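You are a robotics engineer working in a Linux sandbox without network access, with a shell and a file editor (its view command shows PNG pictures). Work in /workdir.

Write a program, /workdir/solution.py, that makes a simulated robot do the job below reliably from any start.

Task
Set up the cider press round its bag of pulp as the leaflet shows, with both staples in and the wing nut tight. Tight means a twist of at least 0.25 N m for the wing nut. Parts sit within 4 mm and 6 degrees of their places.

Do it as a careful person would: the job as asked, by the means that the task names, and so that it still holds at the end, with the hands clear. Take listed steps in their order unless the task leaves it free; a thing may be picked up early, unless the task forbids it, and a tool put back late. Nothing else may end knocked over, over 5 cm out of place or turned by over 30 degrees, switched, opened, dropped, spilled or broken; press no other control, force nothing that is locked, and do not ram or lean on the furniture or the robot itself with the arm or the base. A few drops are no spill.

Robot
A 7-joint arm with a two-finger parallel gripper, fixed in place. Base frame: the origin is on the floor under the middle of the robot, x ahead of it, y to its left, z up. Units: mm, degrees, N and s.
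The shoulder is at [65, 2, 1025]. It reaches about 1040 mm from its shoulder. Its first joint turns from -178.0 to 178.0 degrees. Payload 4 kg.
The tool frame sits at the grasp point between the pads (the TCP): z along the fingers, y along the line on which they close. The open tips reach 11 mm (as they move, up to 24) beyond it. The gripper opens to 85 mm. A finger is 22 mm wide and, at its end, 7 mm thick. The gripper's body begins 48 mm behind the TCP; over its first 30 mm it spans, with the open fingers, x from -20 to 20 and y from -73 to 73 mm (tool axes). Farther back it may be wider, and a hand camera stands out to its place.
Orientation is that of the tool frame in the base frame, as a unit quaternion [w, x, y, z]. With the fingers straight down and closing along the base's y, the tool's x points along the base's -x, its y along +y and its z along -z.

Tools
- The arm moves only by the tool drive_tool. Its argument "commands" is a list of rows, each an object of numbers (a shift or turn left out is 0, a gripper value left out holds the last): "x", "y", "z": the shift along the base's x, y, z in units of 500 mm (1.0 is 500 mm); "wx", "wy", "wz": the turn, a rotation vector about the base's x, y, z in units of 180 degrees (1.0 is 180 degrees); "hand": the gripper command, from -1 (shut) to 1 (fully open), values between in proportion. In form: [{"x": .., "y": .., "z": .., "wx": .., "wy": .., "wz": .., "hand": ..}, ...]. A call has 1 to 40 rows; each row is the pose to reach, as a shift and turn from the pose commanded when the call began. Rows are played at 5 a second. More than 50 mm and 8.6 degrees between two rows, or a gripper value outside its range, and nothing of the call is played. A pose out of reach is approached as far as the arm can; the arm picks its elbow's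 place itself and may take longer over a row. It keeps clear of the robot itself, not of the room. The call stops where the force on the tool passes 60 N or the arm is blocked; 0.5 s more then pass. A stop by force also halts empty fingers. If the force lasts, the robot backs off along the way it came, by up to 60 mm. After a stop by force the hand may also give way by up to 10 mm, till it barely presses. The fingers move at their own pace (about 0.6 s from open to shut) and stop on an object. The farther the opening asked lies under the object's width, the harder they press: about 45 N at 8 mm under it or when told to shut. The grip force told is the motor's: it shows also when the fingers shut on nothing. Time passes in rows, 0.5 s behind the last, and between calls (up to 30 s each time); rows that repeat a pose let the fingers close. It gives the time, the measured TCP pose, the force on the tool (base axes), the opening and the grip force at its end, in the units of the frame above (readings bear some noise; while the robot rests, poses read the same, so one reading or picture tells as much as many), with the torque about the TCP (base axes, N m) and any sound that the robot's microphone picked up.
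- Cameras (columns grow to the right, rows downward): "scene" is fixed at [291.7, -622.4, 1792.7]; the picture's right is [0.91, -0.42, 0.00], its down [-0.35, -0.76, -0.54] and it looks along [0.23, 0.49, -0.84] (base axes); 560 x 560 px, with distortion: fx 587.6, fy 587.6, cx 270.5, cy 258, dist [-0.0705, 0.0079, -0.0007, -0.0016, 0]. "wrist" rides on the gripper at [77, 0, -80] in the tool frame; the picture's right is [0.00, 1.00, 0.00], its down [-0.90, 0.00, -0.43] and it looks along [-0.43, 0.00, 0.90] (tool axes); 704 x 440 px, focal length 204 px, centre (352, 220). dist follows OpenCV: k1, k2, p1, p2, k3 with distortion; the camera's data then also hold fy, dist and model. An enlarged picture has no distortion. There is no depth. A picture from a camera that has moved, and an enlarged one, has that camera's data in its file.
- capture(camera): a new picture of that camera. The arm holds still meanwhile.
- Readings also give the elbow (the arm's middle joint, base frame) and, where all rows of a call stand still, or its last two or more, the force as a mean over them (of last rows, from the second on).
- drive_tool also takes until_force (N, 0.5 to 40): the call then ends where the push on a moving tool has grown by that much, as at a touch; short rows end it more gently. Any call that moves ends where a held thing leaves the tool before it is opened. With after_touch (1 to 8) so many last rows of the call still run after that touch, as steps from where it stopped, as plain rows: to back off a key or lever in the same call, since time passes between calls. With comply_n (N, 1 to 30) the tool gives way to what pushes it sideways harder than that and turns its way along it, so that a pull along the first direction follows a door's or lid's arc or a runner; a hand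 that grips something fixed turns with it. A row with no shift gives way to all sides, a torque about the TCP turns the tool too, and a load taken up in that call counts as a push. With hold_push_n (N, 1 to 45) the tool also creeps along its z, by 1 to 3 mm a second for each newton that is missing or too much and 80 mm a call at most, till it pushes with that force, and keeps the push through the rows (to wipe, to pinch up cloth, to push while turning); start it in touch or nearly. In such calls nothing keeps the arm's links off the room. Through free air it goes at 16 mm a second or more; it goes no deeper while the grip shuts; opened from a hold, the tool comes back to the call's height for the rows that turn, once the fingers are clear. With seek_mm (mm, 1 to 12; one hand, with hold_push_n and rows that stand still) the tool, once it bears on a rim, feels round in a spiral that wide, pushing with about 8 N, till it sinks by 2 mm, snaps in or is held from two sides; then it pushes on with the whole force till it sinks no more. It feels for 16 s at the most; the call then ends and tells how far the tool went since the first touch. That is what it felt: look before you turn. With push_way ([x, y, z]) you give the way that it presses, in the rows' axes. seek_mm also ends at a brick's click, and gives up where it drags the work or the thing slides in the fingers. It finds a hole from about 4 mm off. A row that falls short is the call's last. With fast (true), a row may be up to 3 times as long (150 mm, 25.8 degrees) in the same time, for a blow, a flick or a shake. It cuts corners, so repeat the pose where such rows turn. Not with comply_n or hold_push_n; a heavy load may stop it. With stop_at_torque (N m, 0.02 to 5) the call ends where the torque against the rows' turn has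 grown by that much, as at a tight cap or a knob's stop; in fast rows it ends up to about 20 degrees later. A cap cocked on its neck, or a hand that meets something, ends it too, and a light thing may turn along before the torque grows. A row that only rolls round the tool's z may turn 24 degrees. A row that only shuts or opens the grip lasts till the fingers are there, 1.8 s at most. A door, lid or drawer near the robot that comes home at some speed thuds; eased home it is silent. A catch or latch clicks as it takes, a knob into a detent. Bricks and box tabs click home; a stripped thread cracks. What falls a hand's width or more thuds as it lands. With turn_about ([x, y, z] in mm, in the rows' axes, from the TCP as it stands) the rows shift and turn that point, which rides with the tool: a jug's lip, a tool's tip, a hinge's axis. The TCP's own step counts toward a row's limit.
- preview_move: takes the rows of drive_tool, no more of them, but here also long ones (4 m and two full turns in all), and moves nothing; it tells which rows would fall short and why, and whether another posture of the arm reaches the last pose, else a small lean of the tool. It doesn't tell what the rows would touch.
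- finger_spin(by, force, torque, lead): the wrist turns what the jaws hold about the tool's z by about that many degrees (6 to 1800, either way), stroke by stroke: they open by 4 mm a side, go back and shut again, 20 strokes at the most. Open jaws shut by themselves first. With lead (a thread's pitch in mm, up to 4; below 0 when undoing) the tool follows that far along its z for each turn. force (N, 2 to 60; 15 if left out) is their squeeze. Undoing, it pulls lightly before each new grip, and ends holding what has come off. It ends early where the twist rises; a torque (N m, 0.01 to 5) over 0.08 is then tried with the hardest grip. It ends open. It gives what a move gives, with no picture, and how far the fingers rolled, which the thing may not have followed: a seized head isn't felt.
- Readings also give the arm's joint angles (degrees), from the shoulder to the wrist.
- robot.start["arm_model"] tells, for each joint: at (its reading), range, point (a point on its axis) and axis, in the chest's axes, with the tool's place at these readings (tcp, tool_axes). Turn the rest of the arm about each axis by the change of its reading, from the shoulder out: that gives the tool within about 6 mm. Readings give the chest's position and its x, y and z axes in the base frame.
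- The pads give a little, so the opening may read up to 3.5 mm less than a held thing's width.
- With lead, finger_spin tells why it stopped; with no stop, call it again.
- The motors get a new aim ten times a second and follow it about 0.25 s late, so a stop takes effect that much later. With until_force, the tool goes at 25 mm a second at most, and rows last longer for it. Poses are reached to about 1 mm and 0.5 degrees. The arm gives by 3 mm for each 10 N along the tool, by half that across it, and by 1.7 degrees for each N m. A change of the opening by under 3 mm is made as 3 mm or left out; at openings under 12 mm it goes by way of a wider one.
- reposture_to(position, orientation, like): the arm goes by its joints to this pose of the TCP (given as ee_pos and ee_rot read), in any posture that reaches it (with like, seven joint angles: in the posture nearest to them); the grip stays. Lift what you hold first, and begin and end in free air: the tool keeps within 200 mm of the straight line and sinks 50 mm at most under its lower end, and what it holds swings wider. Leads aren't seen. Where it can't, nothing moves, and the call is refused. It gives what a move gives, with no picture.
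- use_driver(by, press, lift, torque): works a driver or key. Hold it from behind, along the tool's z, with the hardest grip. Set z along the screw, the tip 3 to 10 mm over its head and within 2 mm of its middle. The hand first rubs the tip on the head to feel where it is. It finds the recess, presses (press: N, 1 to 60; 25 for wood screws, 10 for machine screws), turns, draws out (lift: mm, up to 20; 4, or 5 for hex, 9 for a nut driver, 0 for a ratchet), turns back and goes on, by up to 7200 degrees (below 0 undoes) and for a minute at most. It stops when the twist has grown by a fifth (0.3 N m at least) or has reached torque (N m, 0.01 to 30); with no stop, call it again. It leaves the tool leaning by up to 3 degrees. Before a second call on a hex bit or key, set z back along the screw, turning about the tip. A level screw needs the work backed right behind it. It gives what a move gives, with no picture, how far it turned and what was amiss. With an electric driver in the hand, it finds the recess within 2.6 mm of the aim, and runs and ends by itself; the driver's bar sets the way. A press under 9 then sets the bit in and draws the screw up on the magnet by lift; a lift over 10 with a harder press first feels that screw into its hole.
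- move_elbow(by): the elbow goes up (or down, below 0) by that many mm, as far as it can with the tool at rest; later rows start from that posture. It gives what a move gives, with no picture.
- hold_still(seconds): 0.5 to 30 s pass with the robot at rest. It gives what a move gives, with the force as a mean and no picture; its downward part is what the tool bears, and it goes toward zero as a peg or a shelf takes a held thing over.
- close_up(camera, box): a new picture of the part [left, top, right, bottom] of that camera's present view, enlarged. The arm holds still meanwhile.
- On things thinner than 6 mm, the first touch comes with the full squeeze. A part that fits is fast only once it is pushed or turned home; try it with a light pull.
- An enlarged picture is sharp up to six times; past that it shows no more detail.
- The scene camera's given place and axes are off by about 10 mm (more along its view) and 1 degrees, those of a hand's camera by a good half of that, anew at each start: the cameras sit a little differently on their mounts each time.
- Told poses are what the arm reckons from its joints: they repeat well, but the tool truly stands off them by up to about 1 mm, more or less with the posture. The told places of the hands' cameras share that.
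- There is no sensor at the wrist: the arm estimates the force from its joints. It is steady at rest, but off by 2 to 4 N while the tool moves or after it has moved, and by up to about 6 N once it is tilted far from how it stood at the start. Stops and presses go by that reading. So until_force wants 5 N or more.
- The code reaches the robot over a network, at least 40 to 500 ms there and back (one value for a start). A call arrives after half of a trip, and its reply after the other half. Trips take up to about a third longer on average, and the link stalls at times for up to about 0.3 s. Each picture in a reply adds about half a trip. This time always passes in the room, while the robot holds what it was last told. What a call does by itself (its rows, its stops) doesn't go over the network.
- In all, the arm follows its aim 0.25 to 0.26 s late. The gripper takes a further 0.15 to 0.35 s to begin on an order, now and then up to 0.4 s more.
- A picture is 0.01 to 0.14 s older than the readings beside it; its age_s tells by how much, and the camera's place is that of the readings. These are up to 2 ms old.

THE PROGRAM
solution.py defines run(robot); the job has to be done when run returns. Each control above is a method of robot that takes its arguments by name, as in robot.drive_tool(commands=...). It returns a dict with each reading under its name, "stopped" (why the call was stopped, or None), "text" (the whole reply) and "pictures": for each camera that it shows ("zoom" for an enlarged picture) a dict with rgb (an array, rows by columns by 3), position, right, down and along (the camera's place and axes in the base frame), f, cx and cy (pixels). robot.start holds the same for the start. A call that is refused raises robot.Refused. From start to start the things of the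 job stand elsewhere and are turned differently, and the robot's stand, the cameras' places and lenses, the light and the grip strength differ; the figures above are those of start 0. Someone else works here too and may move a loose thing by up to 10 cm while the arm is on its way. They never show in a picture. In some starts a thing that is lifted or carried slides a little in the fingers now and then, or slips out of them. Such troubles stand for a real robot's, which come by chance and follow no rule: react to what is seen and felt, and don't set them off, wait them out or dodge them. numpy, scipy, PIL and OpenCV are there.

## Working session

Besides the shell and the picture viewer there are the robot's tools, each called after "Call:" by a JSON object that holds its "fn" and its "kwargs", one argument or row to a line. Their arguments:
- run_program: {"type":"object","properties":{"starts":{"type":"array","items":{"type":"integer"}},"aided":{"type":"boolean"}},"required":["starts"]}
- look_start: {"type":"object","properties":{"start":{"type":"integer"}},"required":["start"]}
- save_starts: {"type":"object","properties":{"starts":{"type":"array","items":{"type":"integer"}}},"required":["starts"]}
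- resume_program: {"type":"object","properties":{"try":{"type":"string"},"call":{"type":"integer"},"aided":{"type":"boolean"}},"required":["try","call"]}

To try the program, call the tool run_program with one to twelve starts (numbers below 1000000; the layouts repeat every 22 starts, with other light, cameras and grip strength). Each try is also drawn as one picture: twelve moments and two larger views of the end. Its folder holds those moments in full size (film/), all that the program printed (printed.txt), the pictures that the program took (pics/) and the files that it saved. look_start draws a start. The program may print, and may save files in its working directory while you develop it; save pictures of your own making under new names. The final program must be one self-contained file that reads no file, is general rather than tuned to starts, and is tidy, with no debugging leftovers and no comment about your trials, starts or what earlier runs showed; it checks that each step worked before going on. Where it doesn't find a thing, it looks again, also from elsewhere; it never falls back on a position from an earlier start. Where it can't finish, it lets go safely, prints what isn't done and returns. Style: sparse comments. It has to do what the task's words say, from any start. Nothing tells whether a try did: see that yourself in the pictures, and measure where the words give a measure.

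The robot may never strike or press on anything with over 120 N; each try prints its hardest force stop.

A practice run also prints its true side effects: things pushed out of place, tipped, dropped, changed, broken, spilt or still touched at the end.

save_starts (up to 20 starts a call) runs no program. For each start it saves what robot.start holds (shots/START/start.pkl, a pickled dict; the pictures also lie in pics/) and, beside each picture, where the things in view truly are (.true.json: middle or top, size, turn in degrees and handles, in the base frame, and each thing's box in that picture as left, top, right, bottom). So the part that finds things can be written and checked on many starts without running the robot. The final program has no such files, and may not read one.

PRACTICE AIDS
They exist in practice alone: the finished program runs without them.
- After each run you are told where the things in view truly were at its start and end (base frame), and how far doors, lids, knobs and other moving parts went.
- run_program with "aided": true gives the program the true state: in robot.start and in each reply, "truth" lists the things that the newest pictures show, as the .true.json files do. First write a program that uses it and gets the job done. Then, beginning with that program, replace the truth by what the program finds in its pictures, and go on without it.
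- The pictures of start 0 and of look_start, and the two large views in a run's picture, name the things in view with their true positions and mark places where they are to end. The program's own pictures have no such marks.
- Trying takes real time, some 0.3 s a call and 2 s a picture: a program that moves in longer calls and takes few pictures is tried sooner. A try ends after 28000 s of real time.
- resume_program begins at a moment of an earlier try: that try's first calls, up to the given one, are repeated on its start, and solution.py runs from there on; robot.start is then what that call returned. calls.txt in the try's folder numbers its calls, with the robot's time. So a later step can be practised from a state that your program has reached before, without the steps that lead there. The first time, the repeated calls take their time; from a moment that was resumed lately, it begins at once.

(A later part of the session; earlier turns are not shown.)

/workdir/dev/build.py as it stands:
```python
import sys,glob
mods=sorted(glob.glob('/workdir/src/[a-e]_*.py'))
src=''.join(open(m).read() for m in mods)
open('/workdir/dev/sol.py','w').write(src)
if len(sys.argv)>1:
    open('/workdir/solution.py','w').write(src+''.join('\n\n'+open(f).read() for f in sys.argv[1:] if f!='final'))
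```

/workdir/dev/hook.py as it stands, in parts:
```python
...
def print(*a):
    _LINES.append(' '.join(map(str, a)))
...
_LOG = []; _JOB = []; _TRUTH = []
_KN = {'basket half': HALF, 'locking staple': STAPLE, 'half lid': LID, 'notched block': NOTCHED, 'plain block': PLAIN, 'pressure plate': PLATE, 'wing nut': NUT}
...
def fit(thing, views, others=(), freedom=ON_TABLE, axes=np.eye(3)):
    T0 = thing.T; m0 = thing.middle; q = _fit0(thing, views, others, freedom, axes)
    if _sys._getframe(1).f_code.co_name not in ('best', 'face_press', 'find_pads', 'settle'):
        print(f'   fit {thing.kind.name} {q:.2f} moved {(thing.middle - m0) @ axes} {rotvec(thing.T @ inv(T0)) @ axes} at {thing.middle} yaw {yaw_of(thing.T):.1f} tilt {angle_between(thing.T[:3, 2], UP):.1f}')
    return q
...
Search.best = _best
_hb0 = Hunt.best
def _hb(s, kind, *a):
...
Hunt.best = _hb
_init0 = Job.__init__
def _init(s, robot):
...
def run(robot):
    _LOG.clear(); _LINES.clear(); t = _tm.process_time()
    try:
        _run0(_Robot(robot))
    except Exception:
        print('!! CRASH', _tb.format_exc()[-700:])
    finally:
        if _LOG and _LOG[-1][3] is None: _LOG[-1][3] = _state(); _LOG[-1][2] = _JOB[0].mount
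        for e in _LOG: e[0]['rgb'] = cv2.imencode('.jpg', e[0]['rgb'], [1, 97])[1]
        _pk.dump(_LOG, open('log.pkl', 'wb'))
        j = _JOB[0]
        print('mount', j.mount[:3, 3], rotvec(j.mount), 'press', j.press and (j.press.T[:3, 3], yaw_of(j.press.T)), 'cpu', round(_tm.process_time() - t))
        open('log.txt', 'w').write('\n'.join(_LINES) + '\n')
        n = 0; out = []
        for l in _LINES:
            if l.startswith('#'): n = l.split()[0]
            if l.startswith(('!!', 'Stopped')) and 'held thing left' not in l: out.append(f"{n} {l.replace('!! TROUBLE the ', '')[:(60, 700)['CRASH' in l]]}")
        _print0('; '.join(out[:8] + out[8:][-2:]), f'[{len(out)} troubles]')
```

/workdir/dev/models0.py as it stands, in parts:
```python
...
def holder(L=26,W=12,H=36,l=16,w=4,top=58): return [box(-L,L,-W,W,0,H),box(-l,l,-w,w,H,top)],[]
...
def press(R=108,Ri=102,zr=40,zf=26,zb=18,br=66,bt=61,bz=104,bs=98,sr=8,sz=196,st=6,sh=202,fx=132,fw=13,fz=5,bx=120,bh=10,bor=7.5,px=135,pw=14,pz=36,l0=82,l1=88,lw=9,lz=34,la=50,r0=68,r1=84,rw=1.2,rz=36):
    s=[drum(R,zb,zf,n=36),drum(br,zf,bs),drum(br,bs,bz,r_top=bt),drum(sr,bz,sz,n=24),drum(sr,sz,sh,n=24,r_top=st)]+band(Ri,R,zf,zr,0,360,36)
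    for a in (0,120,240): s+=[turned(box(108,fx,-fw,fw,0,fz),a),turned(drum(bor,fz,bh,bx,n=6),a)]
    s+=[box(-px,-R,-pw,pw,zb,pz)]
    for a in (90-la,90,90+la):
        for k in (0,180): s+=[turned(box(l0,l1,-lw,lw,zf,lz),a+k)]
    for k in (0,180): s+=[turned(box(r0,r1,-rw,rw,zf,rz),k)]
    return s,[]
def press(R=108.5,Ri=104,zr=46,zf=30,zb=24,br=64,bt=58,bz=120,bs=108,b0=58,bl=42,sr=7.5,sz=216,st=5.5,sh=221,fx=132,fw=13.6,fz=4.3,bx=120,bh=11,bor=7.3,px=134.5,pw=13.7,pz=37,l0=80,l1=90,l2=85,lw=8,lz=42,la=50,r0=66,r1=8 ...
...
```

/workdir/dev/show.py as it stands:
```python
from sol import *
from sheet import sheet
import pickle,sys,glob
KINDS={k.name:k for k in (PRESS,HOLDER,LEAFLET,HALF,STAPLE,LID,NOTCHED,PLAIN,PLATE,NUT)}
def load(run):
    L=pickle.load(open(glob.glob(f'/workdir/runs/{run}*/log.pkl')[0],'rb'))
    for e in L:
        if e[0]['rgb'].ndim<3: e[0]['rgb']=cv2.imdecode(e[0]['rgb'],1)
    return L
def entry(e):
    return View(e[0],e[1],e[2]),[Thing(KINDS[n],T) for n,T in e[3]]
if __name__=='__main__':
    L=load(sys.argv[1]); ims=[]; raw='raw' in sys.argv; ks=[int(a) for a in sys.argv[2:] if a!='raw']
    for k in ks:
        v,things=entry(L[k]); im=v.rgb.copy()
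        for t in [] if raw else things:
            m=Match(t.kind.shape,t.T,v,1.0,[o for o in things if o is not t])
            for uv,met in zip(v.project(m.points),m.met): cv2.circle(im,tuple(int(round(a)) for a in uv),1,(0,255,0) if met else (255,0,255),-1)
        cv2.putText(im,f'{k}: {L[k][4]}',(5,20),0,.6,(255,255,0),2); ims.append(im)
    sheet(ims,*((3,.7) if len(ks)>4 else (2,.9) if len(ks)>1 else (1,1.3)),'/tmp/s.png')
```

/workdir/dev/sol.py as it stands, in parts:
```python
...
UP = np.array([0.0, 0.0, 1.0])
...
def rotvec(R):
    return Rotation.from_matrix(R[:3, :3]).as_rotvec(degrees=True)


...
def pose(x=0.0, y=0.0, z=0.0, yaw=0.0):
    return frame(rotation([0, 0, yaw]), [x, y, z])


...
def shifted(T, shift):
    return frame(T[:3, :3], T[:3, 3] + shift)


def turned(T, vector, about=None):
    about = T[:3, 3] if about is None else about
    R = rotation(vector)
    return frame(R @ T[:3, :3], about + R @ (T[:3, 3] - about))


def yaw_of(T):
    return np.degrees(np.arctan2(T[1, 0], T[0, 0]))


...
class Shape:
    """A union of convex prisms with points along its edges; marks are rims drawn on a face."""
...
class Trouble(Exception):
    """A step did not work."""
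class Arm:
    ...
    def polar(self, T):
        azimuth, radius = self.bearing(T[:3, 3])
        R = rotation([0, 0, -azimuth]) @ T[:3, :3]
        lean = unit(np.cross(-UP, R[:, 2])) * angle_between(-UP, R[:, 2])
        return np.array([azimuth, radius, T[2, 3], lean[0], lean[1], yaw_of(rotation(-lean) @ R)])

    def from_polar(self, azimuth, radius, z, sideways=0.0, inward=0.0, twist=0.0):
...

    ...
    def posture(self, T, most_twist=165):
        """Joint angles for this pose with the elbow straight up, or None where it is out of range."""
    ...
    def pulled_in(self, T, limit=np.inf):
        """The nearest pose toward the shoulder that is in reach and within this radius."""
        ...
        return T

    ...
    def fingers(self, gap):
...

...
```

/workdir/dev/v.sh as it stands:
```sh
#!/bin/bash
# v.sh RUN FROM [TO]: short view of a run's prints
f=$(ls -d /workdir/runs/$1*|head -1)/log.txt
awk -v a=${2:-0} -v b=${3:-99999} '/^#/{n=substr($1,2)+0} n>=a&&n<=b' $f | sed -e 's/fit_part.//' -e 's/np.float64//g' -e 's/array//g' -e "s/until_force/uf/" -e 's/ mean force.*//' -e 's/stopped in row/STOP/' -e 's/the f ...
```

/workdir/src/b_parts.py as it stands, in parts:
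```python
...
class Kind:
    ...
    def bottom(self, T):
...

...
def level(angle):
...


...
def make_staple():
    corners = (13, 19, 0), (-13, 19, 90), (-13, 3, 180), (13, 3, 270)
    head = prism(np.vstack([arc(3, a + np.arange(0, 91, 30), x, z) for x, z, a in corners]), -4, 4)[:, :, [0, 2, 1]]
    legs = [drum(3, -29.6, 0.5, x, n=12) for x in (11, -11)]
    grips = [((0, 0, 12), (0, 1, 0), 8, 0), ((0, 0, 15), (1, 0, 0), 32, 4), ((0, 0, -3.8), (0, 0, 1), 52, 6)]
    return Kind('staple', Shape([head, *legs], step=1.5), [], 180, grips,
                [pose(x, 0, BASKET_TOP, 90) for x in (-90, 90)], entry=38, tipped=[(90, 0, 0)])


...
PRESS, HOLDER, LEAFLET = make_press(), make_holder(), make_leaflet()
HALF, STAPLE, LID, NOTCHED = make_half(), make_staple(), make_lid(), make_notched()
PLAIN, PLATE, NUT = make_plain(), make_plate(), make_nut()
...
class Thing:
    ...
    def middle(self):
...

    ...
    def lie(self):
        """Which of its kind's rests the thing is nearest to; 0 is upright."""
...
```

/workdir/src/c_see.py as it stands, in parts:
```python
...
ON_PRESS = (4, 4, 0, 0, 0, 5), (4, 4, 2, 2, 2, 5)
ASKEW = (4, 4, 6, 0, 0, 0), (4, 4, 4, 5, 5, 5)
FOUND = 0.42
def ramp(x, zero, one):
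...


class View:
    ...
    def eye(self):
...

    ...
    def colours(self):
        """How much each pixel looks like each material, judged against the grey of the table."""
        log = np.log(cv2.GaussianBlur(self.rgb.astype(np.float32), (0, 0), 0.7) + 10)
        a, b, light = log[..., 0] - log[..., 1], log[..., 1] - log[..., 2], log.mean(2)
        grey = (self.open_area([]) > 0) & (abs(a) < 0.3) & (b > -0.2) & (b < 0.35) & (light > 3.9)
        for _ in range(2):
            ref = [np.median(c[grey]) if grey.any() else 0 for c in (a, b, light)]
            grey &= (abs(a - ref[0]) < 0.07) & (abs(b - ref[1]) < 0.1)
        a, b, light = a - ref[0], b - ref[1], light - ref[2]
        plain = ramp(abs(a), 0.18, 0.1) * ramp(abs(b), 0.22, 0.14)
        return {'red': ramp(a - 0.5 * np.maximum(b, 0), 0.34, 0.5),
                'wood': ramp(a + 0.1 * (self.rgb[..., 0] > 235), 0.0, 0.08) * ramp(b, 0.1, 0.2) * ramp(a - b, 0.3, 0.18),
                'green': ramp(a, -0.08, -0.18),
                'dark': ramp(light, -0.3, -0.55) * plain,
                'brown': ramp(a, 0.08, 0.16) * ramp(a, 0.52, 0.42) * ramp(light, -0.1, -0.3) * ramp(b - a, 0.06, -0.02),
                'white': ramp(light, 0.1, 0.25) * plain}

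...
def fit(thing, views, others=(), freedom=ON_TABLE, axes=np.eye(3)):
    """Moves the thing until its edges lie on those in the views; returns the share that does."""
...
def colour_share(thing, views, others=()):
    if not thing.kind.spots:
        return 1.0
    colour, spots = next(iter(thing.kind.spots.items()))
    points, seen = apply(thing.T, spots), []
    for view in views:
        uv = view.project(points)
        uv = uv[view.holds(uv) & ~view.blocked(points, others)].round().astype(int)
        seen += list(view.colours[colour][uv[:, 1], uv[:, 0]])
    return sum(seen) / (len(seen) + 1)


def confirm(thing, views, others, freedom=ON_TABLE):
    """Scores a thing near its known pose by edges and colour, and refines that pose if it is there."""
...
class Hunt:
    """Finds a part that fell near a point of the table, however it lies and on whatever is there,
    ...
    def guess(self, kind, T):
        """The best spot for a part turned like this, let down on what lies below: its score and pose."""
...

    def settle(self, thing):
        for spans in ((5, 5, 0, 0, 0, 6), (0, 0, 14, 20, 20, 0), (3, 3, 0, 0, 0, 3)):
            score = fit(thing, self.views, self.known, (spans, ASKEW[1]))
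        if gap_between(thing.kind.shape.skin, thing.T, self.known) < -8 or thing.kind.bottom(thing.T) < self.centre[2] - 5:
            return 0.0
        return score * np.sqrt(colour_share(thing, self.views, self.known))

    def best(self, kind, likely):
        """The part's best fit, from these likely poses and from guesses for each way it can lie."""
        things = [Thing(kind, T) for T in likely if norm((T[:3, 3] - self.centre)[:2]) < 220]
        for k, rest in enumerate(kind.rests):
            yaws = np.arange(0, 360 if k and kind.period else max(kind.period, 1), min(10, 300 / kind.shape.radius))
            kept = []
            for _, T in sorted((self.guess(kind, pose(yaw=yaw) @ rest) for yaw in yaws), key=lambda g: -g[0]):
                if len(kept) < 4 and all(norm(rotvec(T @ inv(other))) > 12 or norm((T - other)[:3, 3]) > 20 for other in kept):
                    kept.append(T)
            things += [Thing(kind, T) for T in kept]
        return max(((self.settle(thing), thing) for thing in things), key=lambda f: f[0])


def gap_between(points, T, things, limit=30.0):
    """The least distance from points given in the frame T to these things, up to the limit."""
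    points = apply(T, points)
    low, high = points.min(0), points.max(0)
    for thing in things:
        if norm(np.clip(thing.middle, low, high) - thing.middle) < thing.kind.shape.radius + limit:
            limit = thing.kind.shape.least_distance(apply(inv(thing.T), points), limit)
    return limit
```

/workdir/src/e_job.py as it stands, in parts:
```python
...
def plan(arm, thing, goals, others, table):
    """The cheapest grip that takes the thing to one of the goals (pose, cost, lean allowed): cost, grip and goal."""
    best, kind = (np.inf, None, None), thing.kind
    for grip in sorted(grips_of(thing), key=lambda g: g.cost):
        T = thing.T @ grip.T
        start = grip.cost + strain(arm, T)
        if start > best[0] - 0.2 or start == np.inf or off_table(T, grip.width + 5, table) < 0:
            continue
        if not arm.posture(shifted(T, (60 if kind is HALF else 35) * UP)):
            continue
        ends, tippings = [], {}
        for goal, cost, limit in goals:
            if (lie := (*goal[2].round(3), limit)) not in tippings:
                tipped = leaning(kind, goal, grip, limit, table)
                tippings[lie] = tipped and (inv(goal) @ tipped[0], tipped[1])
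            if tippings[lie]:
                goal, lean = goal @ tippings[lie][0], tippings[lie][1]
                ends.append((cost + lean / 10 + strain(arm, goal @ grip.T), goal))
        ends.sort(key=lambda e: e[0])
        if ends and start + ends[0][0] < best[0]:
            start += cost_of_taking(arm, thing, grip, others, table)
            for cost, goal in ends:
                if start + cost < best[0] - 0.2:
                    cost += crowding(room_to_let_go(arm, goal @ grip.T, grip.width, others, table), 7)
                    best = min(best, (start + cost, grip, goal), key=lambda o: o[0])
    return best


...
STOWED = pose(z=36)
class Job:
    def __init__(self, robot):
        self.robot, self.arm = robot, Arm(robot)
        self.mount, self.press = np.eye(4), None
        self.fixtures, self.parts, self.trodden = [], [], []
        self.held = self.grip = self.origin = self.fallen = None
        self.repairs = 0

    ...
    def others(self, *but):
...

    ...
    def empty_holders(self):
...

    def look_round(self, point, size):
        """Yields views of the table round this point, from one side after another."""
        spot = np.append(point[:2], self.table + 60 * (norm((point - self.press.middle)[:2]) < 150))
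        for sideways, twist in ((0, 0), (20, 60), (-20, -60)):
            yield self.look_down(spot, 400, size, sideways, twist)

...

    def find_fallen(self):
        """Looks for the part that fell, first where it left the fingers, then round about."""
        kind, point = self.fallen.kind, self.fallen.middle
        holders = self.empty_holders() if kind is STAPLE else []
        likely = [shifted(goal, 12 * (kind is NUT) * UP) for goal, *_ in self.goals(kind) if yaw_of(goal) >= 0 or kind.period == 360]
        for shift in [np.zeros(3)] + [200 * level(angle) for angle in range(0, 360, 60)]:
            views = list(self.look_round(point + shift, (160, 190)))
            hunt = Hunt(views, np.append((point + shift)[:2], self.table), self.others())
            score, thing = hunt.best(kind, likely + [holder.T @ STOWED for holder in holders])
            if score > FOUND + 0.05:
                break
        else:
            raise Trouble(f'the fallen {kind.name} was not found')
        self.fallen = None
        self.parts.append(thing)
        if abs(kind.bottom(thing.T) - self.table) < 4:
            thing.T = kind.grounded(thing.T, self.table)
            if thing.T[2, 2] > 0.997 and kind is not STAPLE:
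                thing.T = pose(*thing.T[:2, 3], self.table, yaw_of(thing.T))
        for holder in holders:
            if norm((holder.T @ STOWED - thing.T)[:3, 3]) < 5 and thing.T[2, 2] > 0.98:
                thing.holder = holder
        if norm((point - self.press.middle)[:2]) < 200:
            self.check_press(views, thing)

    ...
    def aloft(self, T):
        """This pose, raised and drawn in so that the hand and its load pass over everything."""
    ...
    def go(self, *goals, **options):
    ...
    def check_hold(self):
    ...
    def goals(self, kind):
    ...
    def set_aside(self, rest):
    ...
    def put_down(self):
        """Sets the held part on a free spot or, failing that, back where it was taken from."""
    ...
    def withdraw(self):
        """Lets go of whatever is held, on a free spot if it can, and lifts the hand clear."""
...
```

```bash
cd /workdir; python3 - <<'EOF'
p='src/b_parts.py'; s=open(p).read()
s=s.replace("Shape([head, *legs], step=1.5), [], 180","Shape([head, *legs], step=1.5), [('grey', [head], 16)], 180")
open(p,'w').write(s)

p='src/c_see.py'; s=open(p).read()
s=s.replace("""                'dark': ramp(light, -0.3, -0.55) * plain,
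""","""                'grey': ramp(abs(a), 0.25, 0.15) * ramp(abs(b), 0.3, 0.18),
                'dark': ramp(light, -0.3, -0.55) * plain,
""")
s=s.replace("""    if not thing.kind.spots:
        return 1.0
""","")
a=s.index("    def settle(self, thing):"); b=s.index("def gap_between(")
s=s[:a]+'''    def settle(self, thing):
        for spans in ((5, 5, 0, 0, 0, 6), (0, 0, 14, 20, 20, 0), (3, 3, 0, 0, 0, 3)):
            score = fit(thing, self.views, self.known, (spans, ASKEW[1]))
        gap = min(gap_between(thing.kind.shape.skin, thing.T, self.known), thing.kind.bottom(thing.T) - self.centre[2])
        return score * np.sqrt(colour_share(thing, self.views, self.known)) * ramp(abs(gap), 9, 4)

    def candidates(self, kind, likely):
        """Scores and fits of the part, best first, from these likely poses and from guesses for each way it can lie."""
        things = [Thing(kind, T) for T in likely if norm((T[:3, 3] - self.centre)[:2]) < 220]
        found = [(confirm(thing, self.views, self.known, ON_PRESS), thing) for thing in things]
        for k, rest in enumerate(kind.rests):
            yaws = np.arange(0, 360 if k and kind.period else max(kind.period, 1), min(10, 300 / kind.shape.radius))
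            kept = []
            for _, T in sorted((self.guess(kind, pose(yaw=yaw) @ rest) for yaw in yaws), key=lambda g: -g[0]):
                if len(kept) < 5 and all(norm(rotvec(T @ inv(other))) > 12 or norm((T - other)[:3, 3]) > 20 for other in kept):
                    kept.append(T)
            found += [(self.settle(thing), thing) for thing in (Thing(kind, T) for T in kept)]
        return sorted(found, key=lambda f: -f[0])


'''+s[b:]
open(p,'w').write(s)

p='src/e_job.py'; s=open(p).read()
s=s.replace("cost + lean / 10 + strain","cost + lean / 5 + strain")
a=s.index("    def find_fallen(self):"); b=s.index("        self.fallen = None\n        self.parts.append(thing)")
s=s[:a]+'''    def hunt(self, kind, point, likely):
        """The fallen part, if it is seen near this point and a closer look bears that out; and the views."""
        views, tried = list(self.look_round(point, (160, 190))), []
        for score, thing in Hunt(views, np.append(point[:2], self.table), self.others()).candidates(kind, likely):
            if score > 0.3 and len(tried) < 3 and all(norm(thing.middle - other) > 10 for other in tried):
                tried.append(thing.middle)
                close = list(self.look_round(thing.middle, [kind.shape.radius + 30] * 2, thing.middle[2]))
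                if confirm(thing, close, self.others(), ASKEW) > FOUND + 0.06:
                    return thing, views
        return None, views

    def find_fallen(self):
        """Looks for the part that fell, first where it left the fingers, then round about."""
        kind, point = self.fallen.kind, self.fallen.middle
        holders = self.empty_holders() if kind is STAPLE else []
        likely = [shifted(goal, 12 * (kind is NUT) * UP) for goal, *_ in self.goals(kind) if yaw_of(goal) >= 0 or kind.period == 360]
        for shift in [np.zeros(3)] + [200 * level(angle) for angle in range(0, 360, 60)]:
            thing, views = self.hunt(kind, point + shift, likely + [holder.T @ STOWED for holder in holders])
            if thing:
                break
        else:
            raise Trouble(f'the fallen {kind.name} was not found')
'''+s[b:]
s=s.replace('''    def look_round(self, point, size):
        """Yields views of the table round this point, from one side after another."""
        spot = np.append(point[:2], self.table + 60 * (norm((point - self.press.middle)[:2]) < 150))
''','''    def look_round(self, point, size, height=None):
        """Yields views of the table round this point, from one side after another."""
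        spot = np.append(point[:2], height or self.table + 60 * (norm((point - self.press.middle)[:2]) < 150))
''')
open(p,'w').write(s)

p='dev/hook.py'; s=open(p).read()
a=s.index("_hb0 = Hunt.best"); b=s.index("_init0 =")
s=s[:a]+'''_hb0 = Hunt.candidates
def _tru(kind):
    return [(t['centre'], t['yaw'], t.get('tilt')) for t in (_LOG[-1][5] or []) if _KN.get(t['name']) is kind]
def _hb(s, kind, *a):
    t = _tm.process_time(); r = _hb0(s, kind, *a)
    print(f'   hunt {kind.name}', '; '.join(f'{q:.2f} {x.middle.round()} lie {x.lie}' for q, x in r[:3]), f'{_tm.process_time() - t:.0f}s', 'TRUE', _tru(kind)); return r
Hunt.candidates = _hb
'''+s[b:]
s=s.replace("'settle'):","'settle') and _sys._getframe(2).f_code.co_name != 'candidates':")
open(p,'w').write(s)
EOF
cat > dev/t_hunt.py <<'EOF'
from show import *
import time
np.set_printoptions(suppress=True,precision=1,linewidth=160)
KN={'half':HALF,'staple':STAPLE,'lid':LID,'notched':NOTCHED,'plain':PLAIN,'plate':PLATE,'nut':NUT}
L=load(sys.argv[1]); kind=KN[sys.argv[2]]
for k in map(int,sys.argv[3:]):
    vs=[entry(L[i])[0] for i in range(k,k+3)]; known=entry(L[k])[1]; table=known[0].T[2,3]
    v=vs[0]; ray=v.T[:3,:3]@np.r_[(v.size/2-v.centre)/v.f,1]; c=v.eye+ray*(table-v.eye[2])/ray[2]
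    t=time.time(); r=Hunt(vs,c,known).candidates(kind,[h.T@STOWED for h in known if h.kind is HOLDER and kind is STAPLE])
    print(k,'; '.join(f'{q:.2f} {x.middle.round()} lie {x.lie}' for q,x in r[:4]),f'{time.time()-t:.0f}s',[(t['centre'],t['tilt']) for t in L[k][5] or [] if sys.argv[2] in t['name']])
EOF
cd dev; python3 build.py; export OMP_NUM_THREADS=1; python3 t_hunt.py 017_start1 staple 27 31 35; python3 t_hunt.py 017_start4 staple 32;  python3 t_hunt.py 017_start5 nut 82; python3 t_hunt.py 017_start5 lid 47
```

```text
27 0.55 [395. 227. 771.] lie 0; 0.33 [397. 229. 801.] lie 0; 0.22 [310. 193. 742.] lie 1; 0.17 [506. 130. 873.] lie 1 3s [([397.0, -130.0, 772.0], 0), ([397.0, 230.0, 772.0], 0)]
31 0.57 [399. 231. 771.] lie 0; 0.22 [587.  55. 903.] lie 0; 0.21 [421. 218. 776.] lie 0; 0.18 [551. 145. 796.] lie 0 3s [([397.0, -130.0, 772.0], 0), ([397.0, 230.0, 772.0], 0)]
35 0.52 [398. 227. 770.] lie 0; 0.31 [574.  23. 895.] lie 0; 0.28 [347. 159. 771.] lie 1; 0.17 [528. 123. 863.] lie 1 3s [([397.0, -130.0, 772.0], 0), ([397.0, 230.0, 772.0], 0)]
32 0.62 [397. 129. 771.] lie 0; 0.36 [397. 266. 771.] lie 0; 0.28 [546.  24. 883.] lie 0; 0.16 [540.  21. 856.] lie 1 3s [([425.0, -51.0, 870.0], 0), ([398.0, 130.0, 772.0], 0)]
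82 0.65 [ 664. -550.  755.] lie 1; 0.64 [ 664. -549.  755.] lie 1; 0.64 [ 665. -549.  755.] lie 1; 0.56 [ 665. -550.  756.] lie 1 5s [([663.0, -548.0, 756.0], 90)]
47 0.86 [ 546. -273.  756.] lie 0; 0.79 [ 546. -272.  757.] lie 0; 0.47 [ 540. -281.  757.] lie 0; 0.37 [ 538. -287.  757.] lie 0 7s [([565.0, -140.0, 879.0], 0), ([545.0, -272.0, 757.0], 0)]
```

```bash
cd /workdir/dev; sed -i 's/if norm((holder.T @ STOWED - thing.T)\[:3, 3\]) < 5 and thing.T\[2, 2\] > 0.98:/if norm((holder.T @ STOWED - thing.T)[:3, 3]) < 6 and thing.T[2, 2] > 0.97:/' ../src/e_job.py
cat > drill.py <<'EOF'
_KINDS = [STAPLE, LID, NUT, NOTCHED, PLATE, STAPLE, PLAIN, LID, NOTCHED, NUT, HALF]
_work0, _loose0 = Job.work, Job.loose
def _loose(s, kind=None):
    return [t for t in _loose0(s, kind) if kind is None or not getattr(t, 'spare', False)]
def _drill(s):
    rng = np.random.default_rng(int(s.press.T[0, 3] * 1000) % 100000); res = []
    for kind in _KINDS:
        things = [t for t in _loose0(s, kind) if t.lie == 0 and (t.holder or kind is not STAPLE)]
        if not things: continue
        pick = things[rng.integers(len(things))]
        for t in _loose0(s, kind): t.spare = t is not pick
        queue, state = [kind], {'n': 0, 'lies': []}
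        def place(goal):
            arm = s.arm
            if state['n'] == 0:
                state['n'] = 1
                a, b = s.aloft(arm.T), s.aloft(goal @ s.grip.T)
                far = norm((a - b)[:2, 3]); f = rng.uniform(0, max(0, 1 - 190 / far))
                P = arm.from_polar(*(arm.polar(a) + f * (arm.polar(b) - arm.polar(a))))
                if rng.random() < 0.7: P = turned(P, 40 * level(rng.uniform(0, 360)))
                P = arm.pulled_in(shifted(P, -rng.uniform(0, 90) * UP))
                if not arm.posture(P): P = a
                s.go(a, P); arm.fingers(s.grip.width + 20); arm.stopped = 'left the tool'
                s.check_hold()
            s.origin = s.origin
            if kind is STAPLE: s.set_aside(s.origin)
            else: s.put_down()
            queue.clear()
        s.to_do = lambda: queue; s.set_in_place = place
        ff = Job.find_fallen
        def find():
            ff(s); state['lies'].append(s.parts[-1].lie)
        s.find_fallen = find
        n0 = s.robot.n; print('=== DRILL', kind.name)
        try:
            _work0(s); res.append(f"{kind.name[:7]}{state['lies']}")
        except Trouble as e:
            res.append(f"{kind.name[:7]}{state['lies']} FAIL#{n0}-{s.robot.n} {str(e)[:24]}")
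            s.withdraw(); s.fallen = None
    _print0(' '.join(res))
Job.work, Job.loose = _drill, _loose
EOF
sed -i 's/_print0(.; ..join(out\[:8\] + out\[8:\]\[-2:\])/_print0("; ".join([o for o in out if "CRASH" in o] if "_drill" in globals() else out[:6] + out[6:][-2:])/' hook.py; grep -n "_print0(" hook.py; python3 build.py hook.py drill.py
```

```text
79:        _print0("; ".join([o for o in out if "CRASH" in o] if "_drill" in globals() else out[:6] + out[6:][-2:]), f'[{len(out)} troubles]')
```

Call:
{"fn": "run_program", "kwargs": {
  "starts": [0,6],
  "aided": true
}}

```text
start 0: the program ran to its end; ended at 5880 s after 2247 calls; force stops 0; side effects: cp cage1 on the floor; cp nut was dropped, not set down; cp staple1 was dropped, not set down; cp staple0 was dropped, not set down; cp plate was dropped, not set down; cp cage1 was dropped, not set down; picture: runs/018_start0/film.png
truly, at the start (base frame, mm): basket half middle [476.0, -69.0, 791.0], turned 176.0 degrees; locking staple middle [497.0, -230.0, 772.0], turned -90.0 degrees; half lid middle [776.0, -171.0, 757.0], turned -104.0 degrees; notched block middle [454.0, 106.0, 753.0], turned -87.0 degrees; plain block middle [599.0, 228.0, 752.0], turned 70.0 degrees; basket half middle [650.0, 106.0, 791.0], turned -87.0 degrees; locking staple middle [497.0, 130.0, 772.0], turned -90.0 degrees; half lid middle [608.0, -275.0, 757.0], turned -130.0 degrees; notched block middle [507.0, 309.0, 753.0], turned -128.0 degrees; plain block middle [684.0, 322.0, 752.0], turned -1.0 degrees; pressure plate middle [728.0, -516.0, 751.0], turned 108.0 degrees; wing nut middle [712.0, -407.0, 758.0], turned -22.0 degrees
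truly, at the end (base frame, mm): basket half middle [475.0, -70.0, 791.0], turned 176.0 degrees; locking staple middle [461.0, -341.0, 744.0], turned 169.0 degrees; half lid middle [776.0, -171.0, 757.0], turned -104.0 degrees; notched block middle [453.0, 106.0, 753.0], turned -87.0 degrees; plain block middle [553.0, 242.0, 752.0], turned 95.0 degrees; basket half middle [661.0, -252.0, 38.0], turned -52.0 degrees; locking staple middle [478.0, 208.0, 744.0], turned 144.0 degrees; half lid middle [567.0, -187.0, 756.0], turned -101.0 degrees; notched block middle [212.0, -68.0, 58.0], turned 78.0 degrees; plain block middle [684.0, 322.0, 752.0], turned -1.0 degrees; pressure plate middle [505.0, 268.0, 751.0], turned 112.0 degrees; wing nut middle [571.0, 447.0, 756.0], turned 160.0 degrees
staple[1] FAIL#28-87 the arm fell short of it half li[0] wing nu[1, 1, 1, 0] notched[] FAIL#254-404 the arm fell short of it pressur[0] staple[] FAIL#459-590 the arm fell short of it plain b[] FAIL#592-679 the arm fell short of it half li[2] FAIL#681-727 no half lid is in reach notched[] FAIL#729-945 no notched block is in r wing nu[] FAIL#947-1837 the fallen wing nut was  basket [] FAIL#1839-2244 the arm fell short of it
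 [91 troubles]

start 6: the program ran to its end; ended at 2196 s after 854 calls; force stops 0; side effects: cp staple1 on the floor; cp staple0 was dropped, not set down; cp nut was dropped, not set down; cp lid1 was dropped, not set down; cp staple1 was dropped, not set down; picture: runs/018_start6/film.png
truly, at the start (base frame, mm): basket half middle [590.0, -291.0, 791.0], turned -90.0 degrees; locking staple middle [447.0, -280.0, 772.0], turned -90.0 degrees; half lid middle [603.0, -406.0, 757.0], turned -87.0 degrees; notched block middle [495.0, 239.0, 753.0], turned 84.0 degrees; plain block middle [553.0, 232.0, 752.0], turned -98.0 degrees; basket half middle [725.0, -118.0, 791.0], turned -1.0 degrees; locking staple middle [447.0, 80.0, 772.0], turned -90.0 degrees; half lid middle [629.0, -509.0, 757.0], turned -111.0 degrees; notched block middle [636.0, 70.0, 753.0], turned -133.0 degrees; plain block middle [655.0, 253.0, 752.0], turned -102.0 degrees; pressure plate middle [746.0, -379.0, 751.0], turned -169.0 degrees; wing nut middle [482.0, -526.0, 758.0], turned -49.0 degrees
truly, at the end (base frame, mm): basket half middle [590.0, -291.0, 791.0], turned -90.0 degrees; locking staple middle [447.0, -282.0, 772.0], turned -90.0 degrees; half lid middle [621.0, -404.0, 757.0], turned -82.0 degrees; notched block middle [495.0, 239.0, 753.0], turned 84.0 degrees; plain block middle [553.0, 232.0, 752.0], turned -98.0 degrees; basket half middle [725.0, -118.0, 791.0], turned -1.0 degrees; half lid middle [543.0, 109.0, 769.0], turned 45.0 degrees; notched block middle [636.0, 70.0, 753.0], turned -133.0 degrees; plain block middle [655.0, 253.0, 752.0], turned -102.0 degrees; pressure plate middle [746.0, -379.0, 751.0], turned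 -169.0 degrees; wing nut middle [555.0, -423.0, 756.0], turned -166.0 degrees
staple[] FAIL#28-348 the arm fell short of it half li[1] FAIL#350-514 the arm fell short of it wing nu[1] FAIL#516-686 the arm fell short of it notched[] FAIL#688-734 the arm fell short of it pressur[] FAIL#736-756 the arm fell short of it staple[0] plain b[] FAIL#798-815 no plain block is in rea half li[] FAIL#817-827 no half lid is in reach notched[] FAIL#829-839 no notched block is in r basket [] FAIL#841-851 no basket half is in rea
 [100 troubles]
```

```bash
cd /workdir/dev; cat > tr.sh <<'EOF'
#!/bin/bash
# tr.sh RUN FROM TO: troubles, hunts and plans only
f=$(ls -d /workdir/runs/$1*|head -1)/log.txt
awk -v a=${2:-0} -v b=${3:-99999} '/^#/{n=substr($1,2)+0} n>=a&&n<=b&&/^(!!|===|   hunt)/{print n, $0}' $f | grep -v "held thing left" | sed -e 's/!! TROUBLE the /! /' -e 's/  */ /g' -e 's/\[ /[/g' -e 's/\.0\b//g' -e 's/\. / /g' -e 's/\.\]/]/g' | cut -c1-${W:-200}
EOF
chmod +x tr.sh; ./tr.sh 018_start0 0 130; W=170 ./v.sh 018_start0 40 62 | grep -v drift
```

```text
28 === DRILL staple
37 ! staple left the fingers
47 hunt staple 0.55 [465 -338 745] lie 1; 0.34 [470 -310 752] lie 1; 0.32 [475 -325 744] lie 1 2s TRUE [([461, -341, 744], 169, 90), ([497, 130, 772], -90, 0)]
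57 ! fingers met something by the staple
65 !! TROUBLE no staple is in reach
68 !! TROUBLE no staple is in reach
71 !! TROUBLE no staple is in reach
74 !! TROUBLE no staple is in reach
77 !! TROUBLE no staple is in reach
80 !! TROUBLE no staple is in reach
83 !! TROUBLE no staple is in reach
85 ! arm fell short of its goal
87 ! arm fell short of its goal
89 === DRILL half lid
98 ! half lid left the fingers
106 hunt half lid 0.78 [669 -270 757] lie 0; 0.53 [670 -264 759] lie 0; 0.46 [671 -281 759] lie 0 7s TRUE [([776, -171, 757], -104, 0), ([669, -270, 757], 179, 0)]
126 === DRILL wing nut
#40 t97 n/hunt/look_round/look_down/travel/go/go n2 p[491.7 -186.1 1047.9] F[-1. 0.5 -0.3] M[-0.31, -0.08, -0.06] gap 27.6 gf 0.0 q[45 26 63 101 18 54 -87] 
#41 t98 _fallen/hunt/look_round/look_down/travel n0 {'by': 150} p[491.4 -186.4 1047.3] F[-1.8 -0.1 0.6] M[-0.05, -0.1, -0.05] gap 27.6 gf 0.1 q[35 21 46 101 28 57 -97] ou
#42 t102 n/hunt/look_round/look_down/travel/go/go n14 p[439.1 -216.1 1052.6] F[0.5 -0.8 0.1] M[0.01, 0.1, -0.11] gap 27.6 gf 0.2 q[-20 14 13 90 -4 71 4] 
#43 pic17 rk/find_fallen/hunt/look_round/look_down
#44 t106 n/hunt/look_round/look_down/travel/go/go n14 p[388.3 -346.8 1023.6] F[0.9 -0.4 3. ] M[-0.07, 0.31, -0.08] gap 27.6 gf 0.1 q[-57 26 4 80 -22 80 96] 
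#45 pic18 rk/find_fallen/hunt/look_round/look_down
#46 t111 n/hunt/look_round/look_down/travel/go/go n22 p[524.5 -105.8 1024.1] F[-2.8 0.1 -0.2] M[-0.23, -0.27, 0.07] gap 27.6 gf 0.0 q[20 28 33 81 6 76 -81] 
#47 pic19 rk/find_fallen/hunt/look_round/look_down
 hunt staple 0.55 [465. -338. 745.] lie 1; 0.34 [470. -310. 752.] lie 1; 0.32 [475. -325. 744.] lie 1 2s TRUE [([461.0, -341.0, 744.0], 169.0, 90), ([497.0, 130.0, 772.0]
#48 t118 n/hunt/look_round/look_down/travel/go/go n13 p[410.4 -293.2 1057.2] F[-0.4 -0.1 0.1] M[-0.06, 0.05, -0.05] gap 27.6 gf 0.0 q[-26 16 18 86 -6 72 6] 
#49 pic20 rk/find_fallen/hunt/look_round/look_down
#50 t121 n/hunt/look_round/look_down/travel/go/go n14 p[337.4 -411.4 1028.7] F[0.2 -1.4 1.1] M[0.07, 0.16, -0.08] gap 27.6 gf 0.1 q[-65 29 7 75 -24 82 95] 
#51 pic21 rk/find_fallen/hunt/look_round/look_down
#52 t127 n/hunt/look_round/look_down/travel/go/go n22 p[513.5 -199.6 1029.3] F[-1. 0.6 -0.7] M[-0.31, -0.08, -0.05] gap 27.6 gf 0.0 q[12 32 39 76 2 78 -77] 
#53 pic22 rk/find_fallen/hunt/look_round/look_down
 fit staple 0.67 moved [-2.3 -2.5 4.7] [0.8 4.3 0.4] at [462.9 -340.1 749.9] yaw 170.8 tilt 82.1
 plan staple [462.9 -340.1 746.7] cost 7.71 (([0. , 17.8, 22. ]), 50, ([-37.9, 516.3, 767.8, -14.7, -6.5, 118.9]), ([-28.7, 479.2, 798.1, 31.7, -57.9, 28.8])) 0.1s
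#54 t135 work/take/travel/go/go n34 p[472.4 -291.9 858.5] F[-0.4 0.2 -0.8] M[-0.28, 0.05, -0.05] gap 49.6 gf 0.1 q[-25 36 1 96 21 46 92] 
#55 pic23 work/take
 fit staple 0.67 moved [-1. -1.3 -8.3] [-2.3 -1.9 -1.2] at [461.9 -341.4 738.4] yaw 169.6 tilt 84.0
#56 t137 work/take/go/go n2 p[468.2 -296.5 825. ] F[0.7 -0.3 -1.8] M[-0.14, 0.17, -0.17] gap 49.6 gf 0.1 q[-23 38 4 100 24 38 87] 
#57 t141 work/take/ease n15 {'uf': 10} p[466.2 -317. 763.2] F[-1.4 1.2 0.7] M[-0.19, -0.09, 0.08] gap 50.0 gf 0.3 q[-24 46 6 101 26 30 86] STOP 15: touch
!! TROUBLE the fingers met something by the staple
#58 t143 work/back_off n4 p[466.2 -317. 763.3] F[-1.5 1. 0. ] M[-0.21, -0.11, 0.1] gap 50.0 gf 0.3 q[-24 46 6 101 26 30 85] 
#59 t145 work/back_off n9 p[469.3 -295.8 829.4] F[-0.5 -0.2 -0.9] M[-0.15, -0.07, 0.06] gap 49.6 gf 0.1 q[-24 38 3 100 24 39 87] 
#60 t151 _round/look_round/look_down/travel/go/go n27 p[411.5 -274. 1051.1] F[0.4 -0.1 0.7] M[-0.12, 0.02, -0.15] gap 49.6 gf 0.1 q[-24 15 18 89 -5 71 5] 
#61 pic24 work/search_round/look_round/look_down
 fit half lid 0.77 moved [0. -0. -0.] [0. -0. -0.] at [609.5 -274. 756.9] yaw -130.3 tilt 0.0
 search basket half 0.10 (([306.6, -340.4, 790.9]), (-56.7))
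#62 t156 _round/look_round/look_down/travel/go/go n14 p[341. -395.6 1023.9] F[1.6 -0.2 0.3] M[-0.09, 0.35, -0.05] gap 49.6 gf 0.1 q[-63 28 8 78 -24 81 97] 
```

```bash
cd /workdir/dev; W=175 ./tr.sh 018_start0 126 945 | awk '{k=$2$3$4$5$6} k!=p{print} {p=k}' | head -70
```

```text
126 === DRILL wing nut
148 ! wing nut left the fingers
156 hunt wing nut 0.64 [646 145 756] lie 1; 0.64 [646 145 755] lie 1; 0.63 [646 145 756] lie 1 6s TRUE [([646, 145, 756], -6, 90)]
183 hunt wing nut 0.81 [651 115 757] lie 1; 0.80 [651 115 757] lie 1; 0.80 [651 115 757] lie 1 7s TRUE [([651, 115, 756], -166, 90)]
208 hunt wing nut 0.66 [694 219 756] lie 1; 0.64 [693 218 757] lie 1; 0.64 [694 219 755] lie 1 6s TRUE [([693, 218, 756], -89, 90)]
233 hunt wing nut 0.84 [524 225 758] lie 0; 0.45 [524 225 758] lie 0; 0.45 [524 225 758] lie 0 6s TRUE [([523, 225, 758], -132, 0)]
254 === DRILL notched block
263 ! notched block left the fingers
271 hunt notched block 0.24 [417 290 751] lie 2; 0.23 [416 286 750] lie 2; 0.18 [624 55 850] lie 0 7s TRUE [([453, 106, 753], -87, 0), ([212, -68, 58], 78, 90)]
277 hunt notched block 0.27 [819 227 812] lie 1; 0.23 [690 80 809] lie 1; 0.22 [825 223 824] lie 1 7s TRUE [([453, 106, 753], -87, 0), ([212, -68, 58], 78, 90)]
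283 hunt notched block 0.01 [615 206 757] lie 3; 0.00 [619 291 756] lie 0; 0.00 [593 218 758] lie 0 7s TRUE [([453, 106, 753], -87, 0), ([212, -68, 58], 78, 90)]
289 hunt notched block 0.23 [357 404 761] lie 2; 0.22 [357 404 761] lie 2; 0.17 [356 321 752] lie 3 7s TRUE [([453, 106, 753], -87, 0), ([212, -68, 58], 78, 90)]
296 ! arm fell short of its goal
406 === DRILL pressure plate
417 ! pressure plate left the fingers
430 hunt pressure plate 0.84 [644 -387 752] lie 0; 0.00 [644 -385 740] lie 1 0s TRUE [([644, -387, 751], 115, 0)]
459 === DRILL staple
470 ! staple left the fingers
482 ! arm fell short of its goal
592 === DRILL plain block
595 ! arm fell short of its goal
681 === DRILL half lid
692 ! half lid left the fingers
706 hunt half lid 0.51 [560 -186 755] lie 2; 0.48 [549 -176 759] lie 2; 0.47 [569 -185 768] lie 0 8s TRUE [([776, -171, 757], -104, 0), ([567, -187, 756], -101, 163)]
718 !! TROUBLE no half lid is in reach
729 === DRILL notched block
733 ! notched block is not where it was
769 !! TROUBLE no notched block is in reach
```

```bash
cd /workdir/dev; W=165 ./v.sh 018_start0 162 232 | grep -v -e drift -e look_round -e "pic.*work/take" -e hunt | sed -e 's/work\///' -e 's/ M\[[^]]*\]//' 
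```

```text
 fit wing nut 0.77 moved [0.3 0.1 -0. ] [0.7 -0.4 0.4] at [646.1 144.9 755.9] yaw 173.2 tilt 91.4
 plan wing nut [646.1 144.9 756. ] cost 18.35 (([-1.5, 30.8, 14.4]), 42, ([13.8, 598.5, 786.6, -11.6, -4.1, -21.4]), ([15.6, 600.7, 775.7, -50.9, 10.8, 168. ])) 4.5s
#163 t395 take/travel/go/go n16 p[628. 160.1 879.5] F[-1.2 0.4 0.1] gap 42.0 gf 0.1 q[32 45 20 73 -2 60 -25] 
 fit wing nut 0.74 moved [0.3 -0. -1.5] [-0.1 -1.3 0. ] at [646.5 144.8 754.5] yaw 173.2 tilt 91.4
#165 t396 take/go/go n2 p[630.1 154.8 855. ] F[-1.1 -0.5 1.2] gap 42.0 gf 0.1 q[32 46 19 77 -2 55 -25] 
#166 t400 take/ease n15 {'uf': 10} p[639.7 141.8 786.4] F[-0.5 -0.4 0.3] gap 42.0 gf 0.1 q[30 52 18 78 -3 47 -25] 
 fit wing nut 0.78 moved [-0.5 -0.3 -1.2] [-1. -0.7 0. ] at [646. 144.6 754.8] yaw 173.4 tilt 92.2
#168 t402 take/ease n2 {'uf': 10} p[638.8 143.6 787.2] F[-1. -1.6 0. ] gap 42.0 gf 0.0 q[31 52 19 79 -2 46 -26] 
#169 t404 take n4 p[638.8 143.4 787.2] F[-0.8 -2.4 0.5] gap 24.4 gf 45.1 q[31 52 19 79 -2 46 -26] 
#170 t406 take/go/go n8 p[639. 143.2 846.8] F[-1.8 -0.6 -2.2] gap 24.4 gf 45.2 q[32 47 22 77 -3 53 -24] 
#171 t415 set_aside/travel/go/go n40 p[632.5 160.9 882.8] F[-2. -0.9 -0.9] gap 24.4 gf 44.7 q[35 69 -2 40 44 102 144] 
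#172 t416 set_aside/travel/go/go n3 p[637.2 161.7 845.7] F[-0.8 1.4 0.6] gap 24.4 gf 44.4 q[35 72 -2 39 44 100 143] 
#173 pic57 set_aside/inspect_hold
 fit wing nut 0.69 moved [1.9 0.2 2. ] [-2.9 6.8 0.6] at [637.6 131.1 831.5] yaw -5.0 tilt 33.2
#174 t422 set_aside/ease n26 {'uf': 7} p[636.1 165.2 780.7] F[-0.8 1.1 -0.8] gap 24.4 gf 45.2 q[38 75 -1 49 48 89 133] STOP 24: touch
#175 t424 set_aside/release n4 p[635.9 164.4 781.6] F[-0.2 -0.2 3.5] gap 30.8 gf 0.2 q[38 75 -1 49 48 89 133] 
#176 t426 set_aside/release/go/go n7 p[631.3 184.2 794.7] F[-0.6 -1.7 0.9] gap 30.8 gf 0.1 q[39 75 -1 46 47 92 134] 
#177 t428 set_aside/release/go/go n5 p[621.1 231.7 829.3] F[-2.4 -0.5 1.6] gap 30.8 gf 0.0 q[43 76 -1 36 46 101 139] 
 fit wing nut 0.78 moved [-0.3 0.2 -1. ] [0.6 0.2 -0.1] at [650.9 115. 755.8] yaw 13.8 tilt 89.7
 plan wing nut [650.9 115. 756. ] cost inf None 5.1s
 plan wing nut [650.9 115. 756. ] cost 13.74 (([-3.9, 29.9, 7.3]), 42, ([12.1, 604.3, 785.9, -16.3, -0.5, 1.8]), ([19.5, 660.8, 785.9, -7.1, -15. , 70.8])) 6.0s
 plan wing nut [693.6 217. 756. ] cost 9.47 (([-37.5, 16.8, 24.5]), 36, ([16.1, 666.3, 781.4, -0.8, 5.5, 98.8]), ([24.9, 481. , 776.5, -54.8, -34. , 56.8])) 0.6s
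#190 t481 take/travel/go/go n19 p[643.3 151.7 876.8] F[-0.6 0.2 2.1] gap 41.6 gf 0.1 q[35 51 27 64 -5 69 -2] 
 fit wing nut 0.75 moved [2.6 2.2 4.2] [-1.7 -1.5 1.2] at [653.5 117.2 760.2] yaw 14.5 tilt 87.6
#192 t483 take/go/go n2 p[644.1 150.5 853.3] F[0.4 -0.1 -0.1] gap 41.6 gf 0.0 q[36 52 28 68 -4 64 -2] 
#193 t487 take/ease n15 {'uf': 10} p[651.8 129.5 785.6] F[-2.6 -0.9 1.3] gap 41.6 gf 0.1 q[34 57 26 71 -4 55 -2] 
 fit wing nut 0.76 moved [-0.1 -0.1 1.5] [0.3 1.4 -0.5] at [653.4 117. 758.1] yaw 14.2 tilt 88.3
#195 t489 take n4 p[651.9 129.4 786.2] F[-1.2 0.6 4.2] gap 25.2 gf 45.0 q[34 57 26 71 -4 55 -2] 
#196 t491 take/go/go n8 p[651.5 129.1 845.9] F[0.1 -1.2 -0.2] gap 25.2 gf 44.6 q[34 52 27 68 -3 62 -1] 
#197 t497 set_aside/travel/go/go n27 p[681.6 220.3 855.4] F[0.2 -0.6 -1.5] gap 25.2 gf 44.8 q[26 47 7 75 2 43 67] 
#198 pic66 set_aside/inspect_hold
 fit wing nut 0.87 moved [-3.6 0.4 1.4] [-1.1 -3.5 0.3] at [695.1 213.5 824.4] yaw 88.3 tilt 88.1
#199 t503 set_aside/ease n25 {'uf': 7} p[680.2 222.1 787.3] F[-1. -0.2 0.7] gap 25.2 gf 45.1 q[23 52 4 77 -1 35 72] STOP 24: touch
#200 t505 set_aside/release n4 p[680.2 222. 787.3] F[0.4 0.2 0.8] gap 31.2 gf 0.1 q[22 52 4 78 -1 34 72] 
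#201 t507 set_aside/release/go/go n7 p[674.2 219.7 810.9] F[0.7 -3.6 0.6] gap 31.2 gf 0.1 q[22 49 3 79 -1 36 72] 
#202 t509 set_aside/release/go/go n5 p[657.6 216.5 868.9] F[-1.2 -0.6 0.6] gap 31.2 gf 0.0 q[23 43 4 80 0 42 71] 
 fit wing nut 0.77 moved [0. -0.1 -0.1] [-0.4 0.2 -0.1] at [693.6 218.5 755.9] yaw 91.3 tilt 89.7
 plan wing nut [693.6 218.5 756. ] cost 9.43 (([-37.2, 16.9, 24.3]), 36, ([16.2, 667.3, 780.9, -0.9, 5.2, 100.1]), ([24.9, 481.1, 776.3, -55.6, -33.4, 56. ])) 0.6s
#215 t549 take/travel/go/go n31 p[706.9 190.3 875.5] F[-1.2 0.8 0.3] gap 36.4 gf 0.2 q[16 68 -5 23 6 95 98] 
 fit wing nut 0.85 moved [-0.4 0.2 -0.7] [1.1 1.8 -0.5] at [693.2 218.7 755.3] yaw 91.2 tilt 91.4
#217 t551 take/go/go n2 p[707.6 187.7 849.1] F[0.1 -1. -1.5] gap 36.4 gf 0.0 q[15 70 -6 22 5 94 99] 
#218 t555 take/ease n15 {'uf': 10} p[699.7 185.9 780.4] F[-0.5 -0.8 -0.4] gap 36.4 gf 0.1 q[14 71 -6 33 5 83 98] 
 fit wing nut 0.70 moved [-0.2 0.2 -0.7] [-1.3 -0.6 0.1] at [693. 218.9 755.3] yaw 91.2 tilt 90.8
#220 t557 take n4 p[699.8 185.8 780.7] F[-0.4 -1.5 -0.3] gap 19.6 gf 45.1 q[14 71 -6 33 5 83 98] 
#221 t559 take/go/go n8 p[699.6 186. 840.2] F[-0.8 -1.5 -1.3] gap 19.6 gf 44.7 q[14 68 -6 28 5 90 98] 
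#222 t566 set_aside/travel/go/go n28 p[495. 200.9 846.4] F[0.3 0.2 1.9] gap 19.6 gf 45.3 q[90 60 44 116 56 33 -34] 
#223 pic75 set_aside/inspect_hold
 fit wing nut 0.82 moved [0.4 -0. -0.8] [-1.3 0.5 -1. ] at [531.4 218.8 832.6] yaw 46.9 tilt 19.0
#224 t572 set_aside/ease n26 {'uf': 7} p[495.5 202. 776.1] F[-0.8 -0.3 1.2] gap 19.6 gf 44.8 q[88 70 41 112 54 30 -40] STOP 25: touch
#225 t574 set_aside/release n4 p[494.7 201.5 776. ] F[0.5 -1.1 1.9] gap 25.6 gf 0.4 q[88 70 41 112 54 29 -40] 
#226 t576 set_aside/release/go/go n7 p[476.5 214.3 787.4] F[0.3 -1.5 3.3] gap 25.6 gf 0.0 q[90 67 39 112 52 33 -38] 
#227 t577 set_aside/release/go/go n5 p[432. 244.1 814.9] F[-0.7 -0.8 3.3] gap 25.6 gf 0.0 q[94 61 35 112 47 42 -34] 
```

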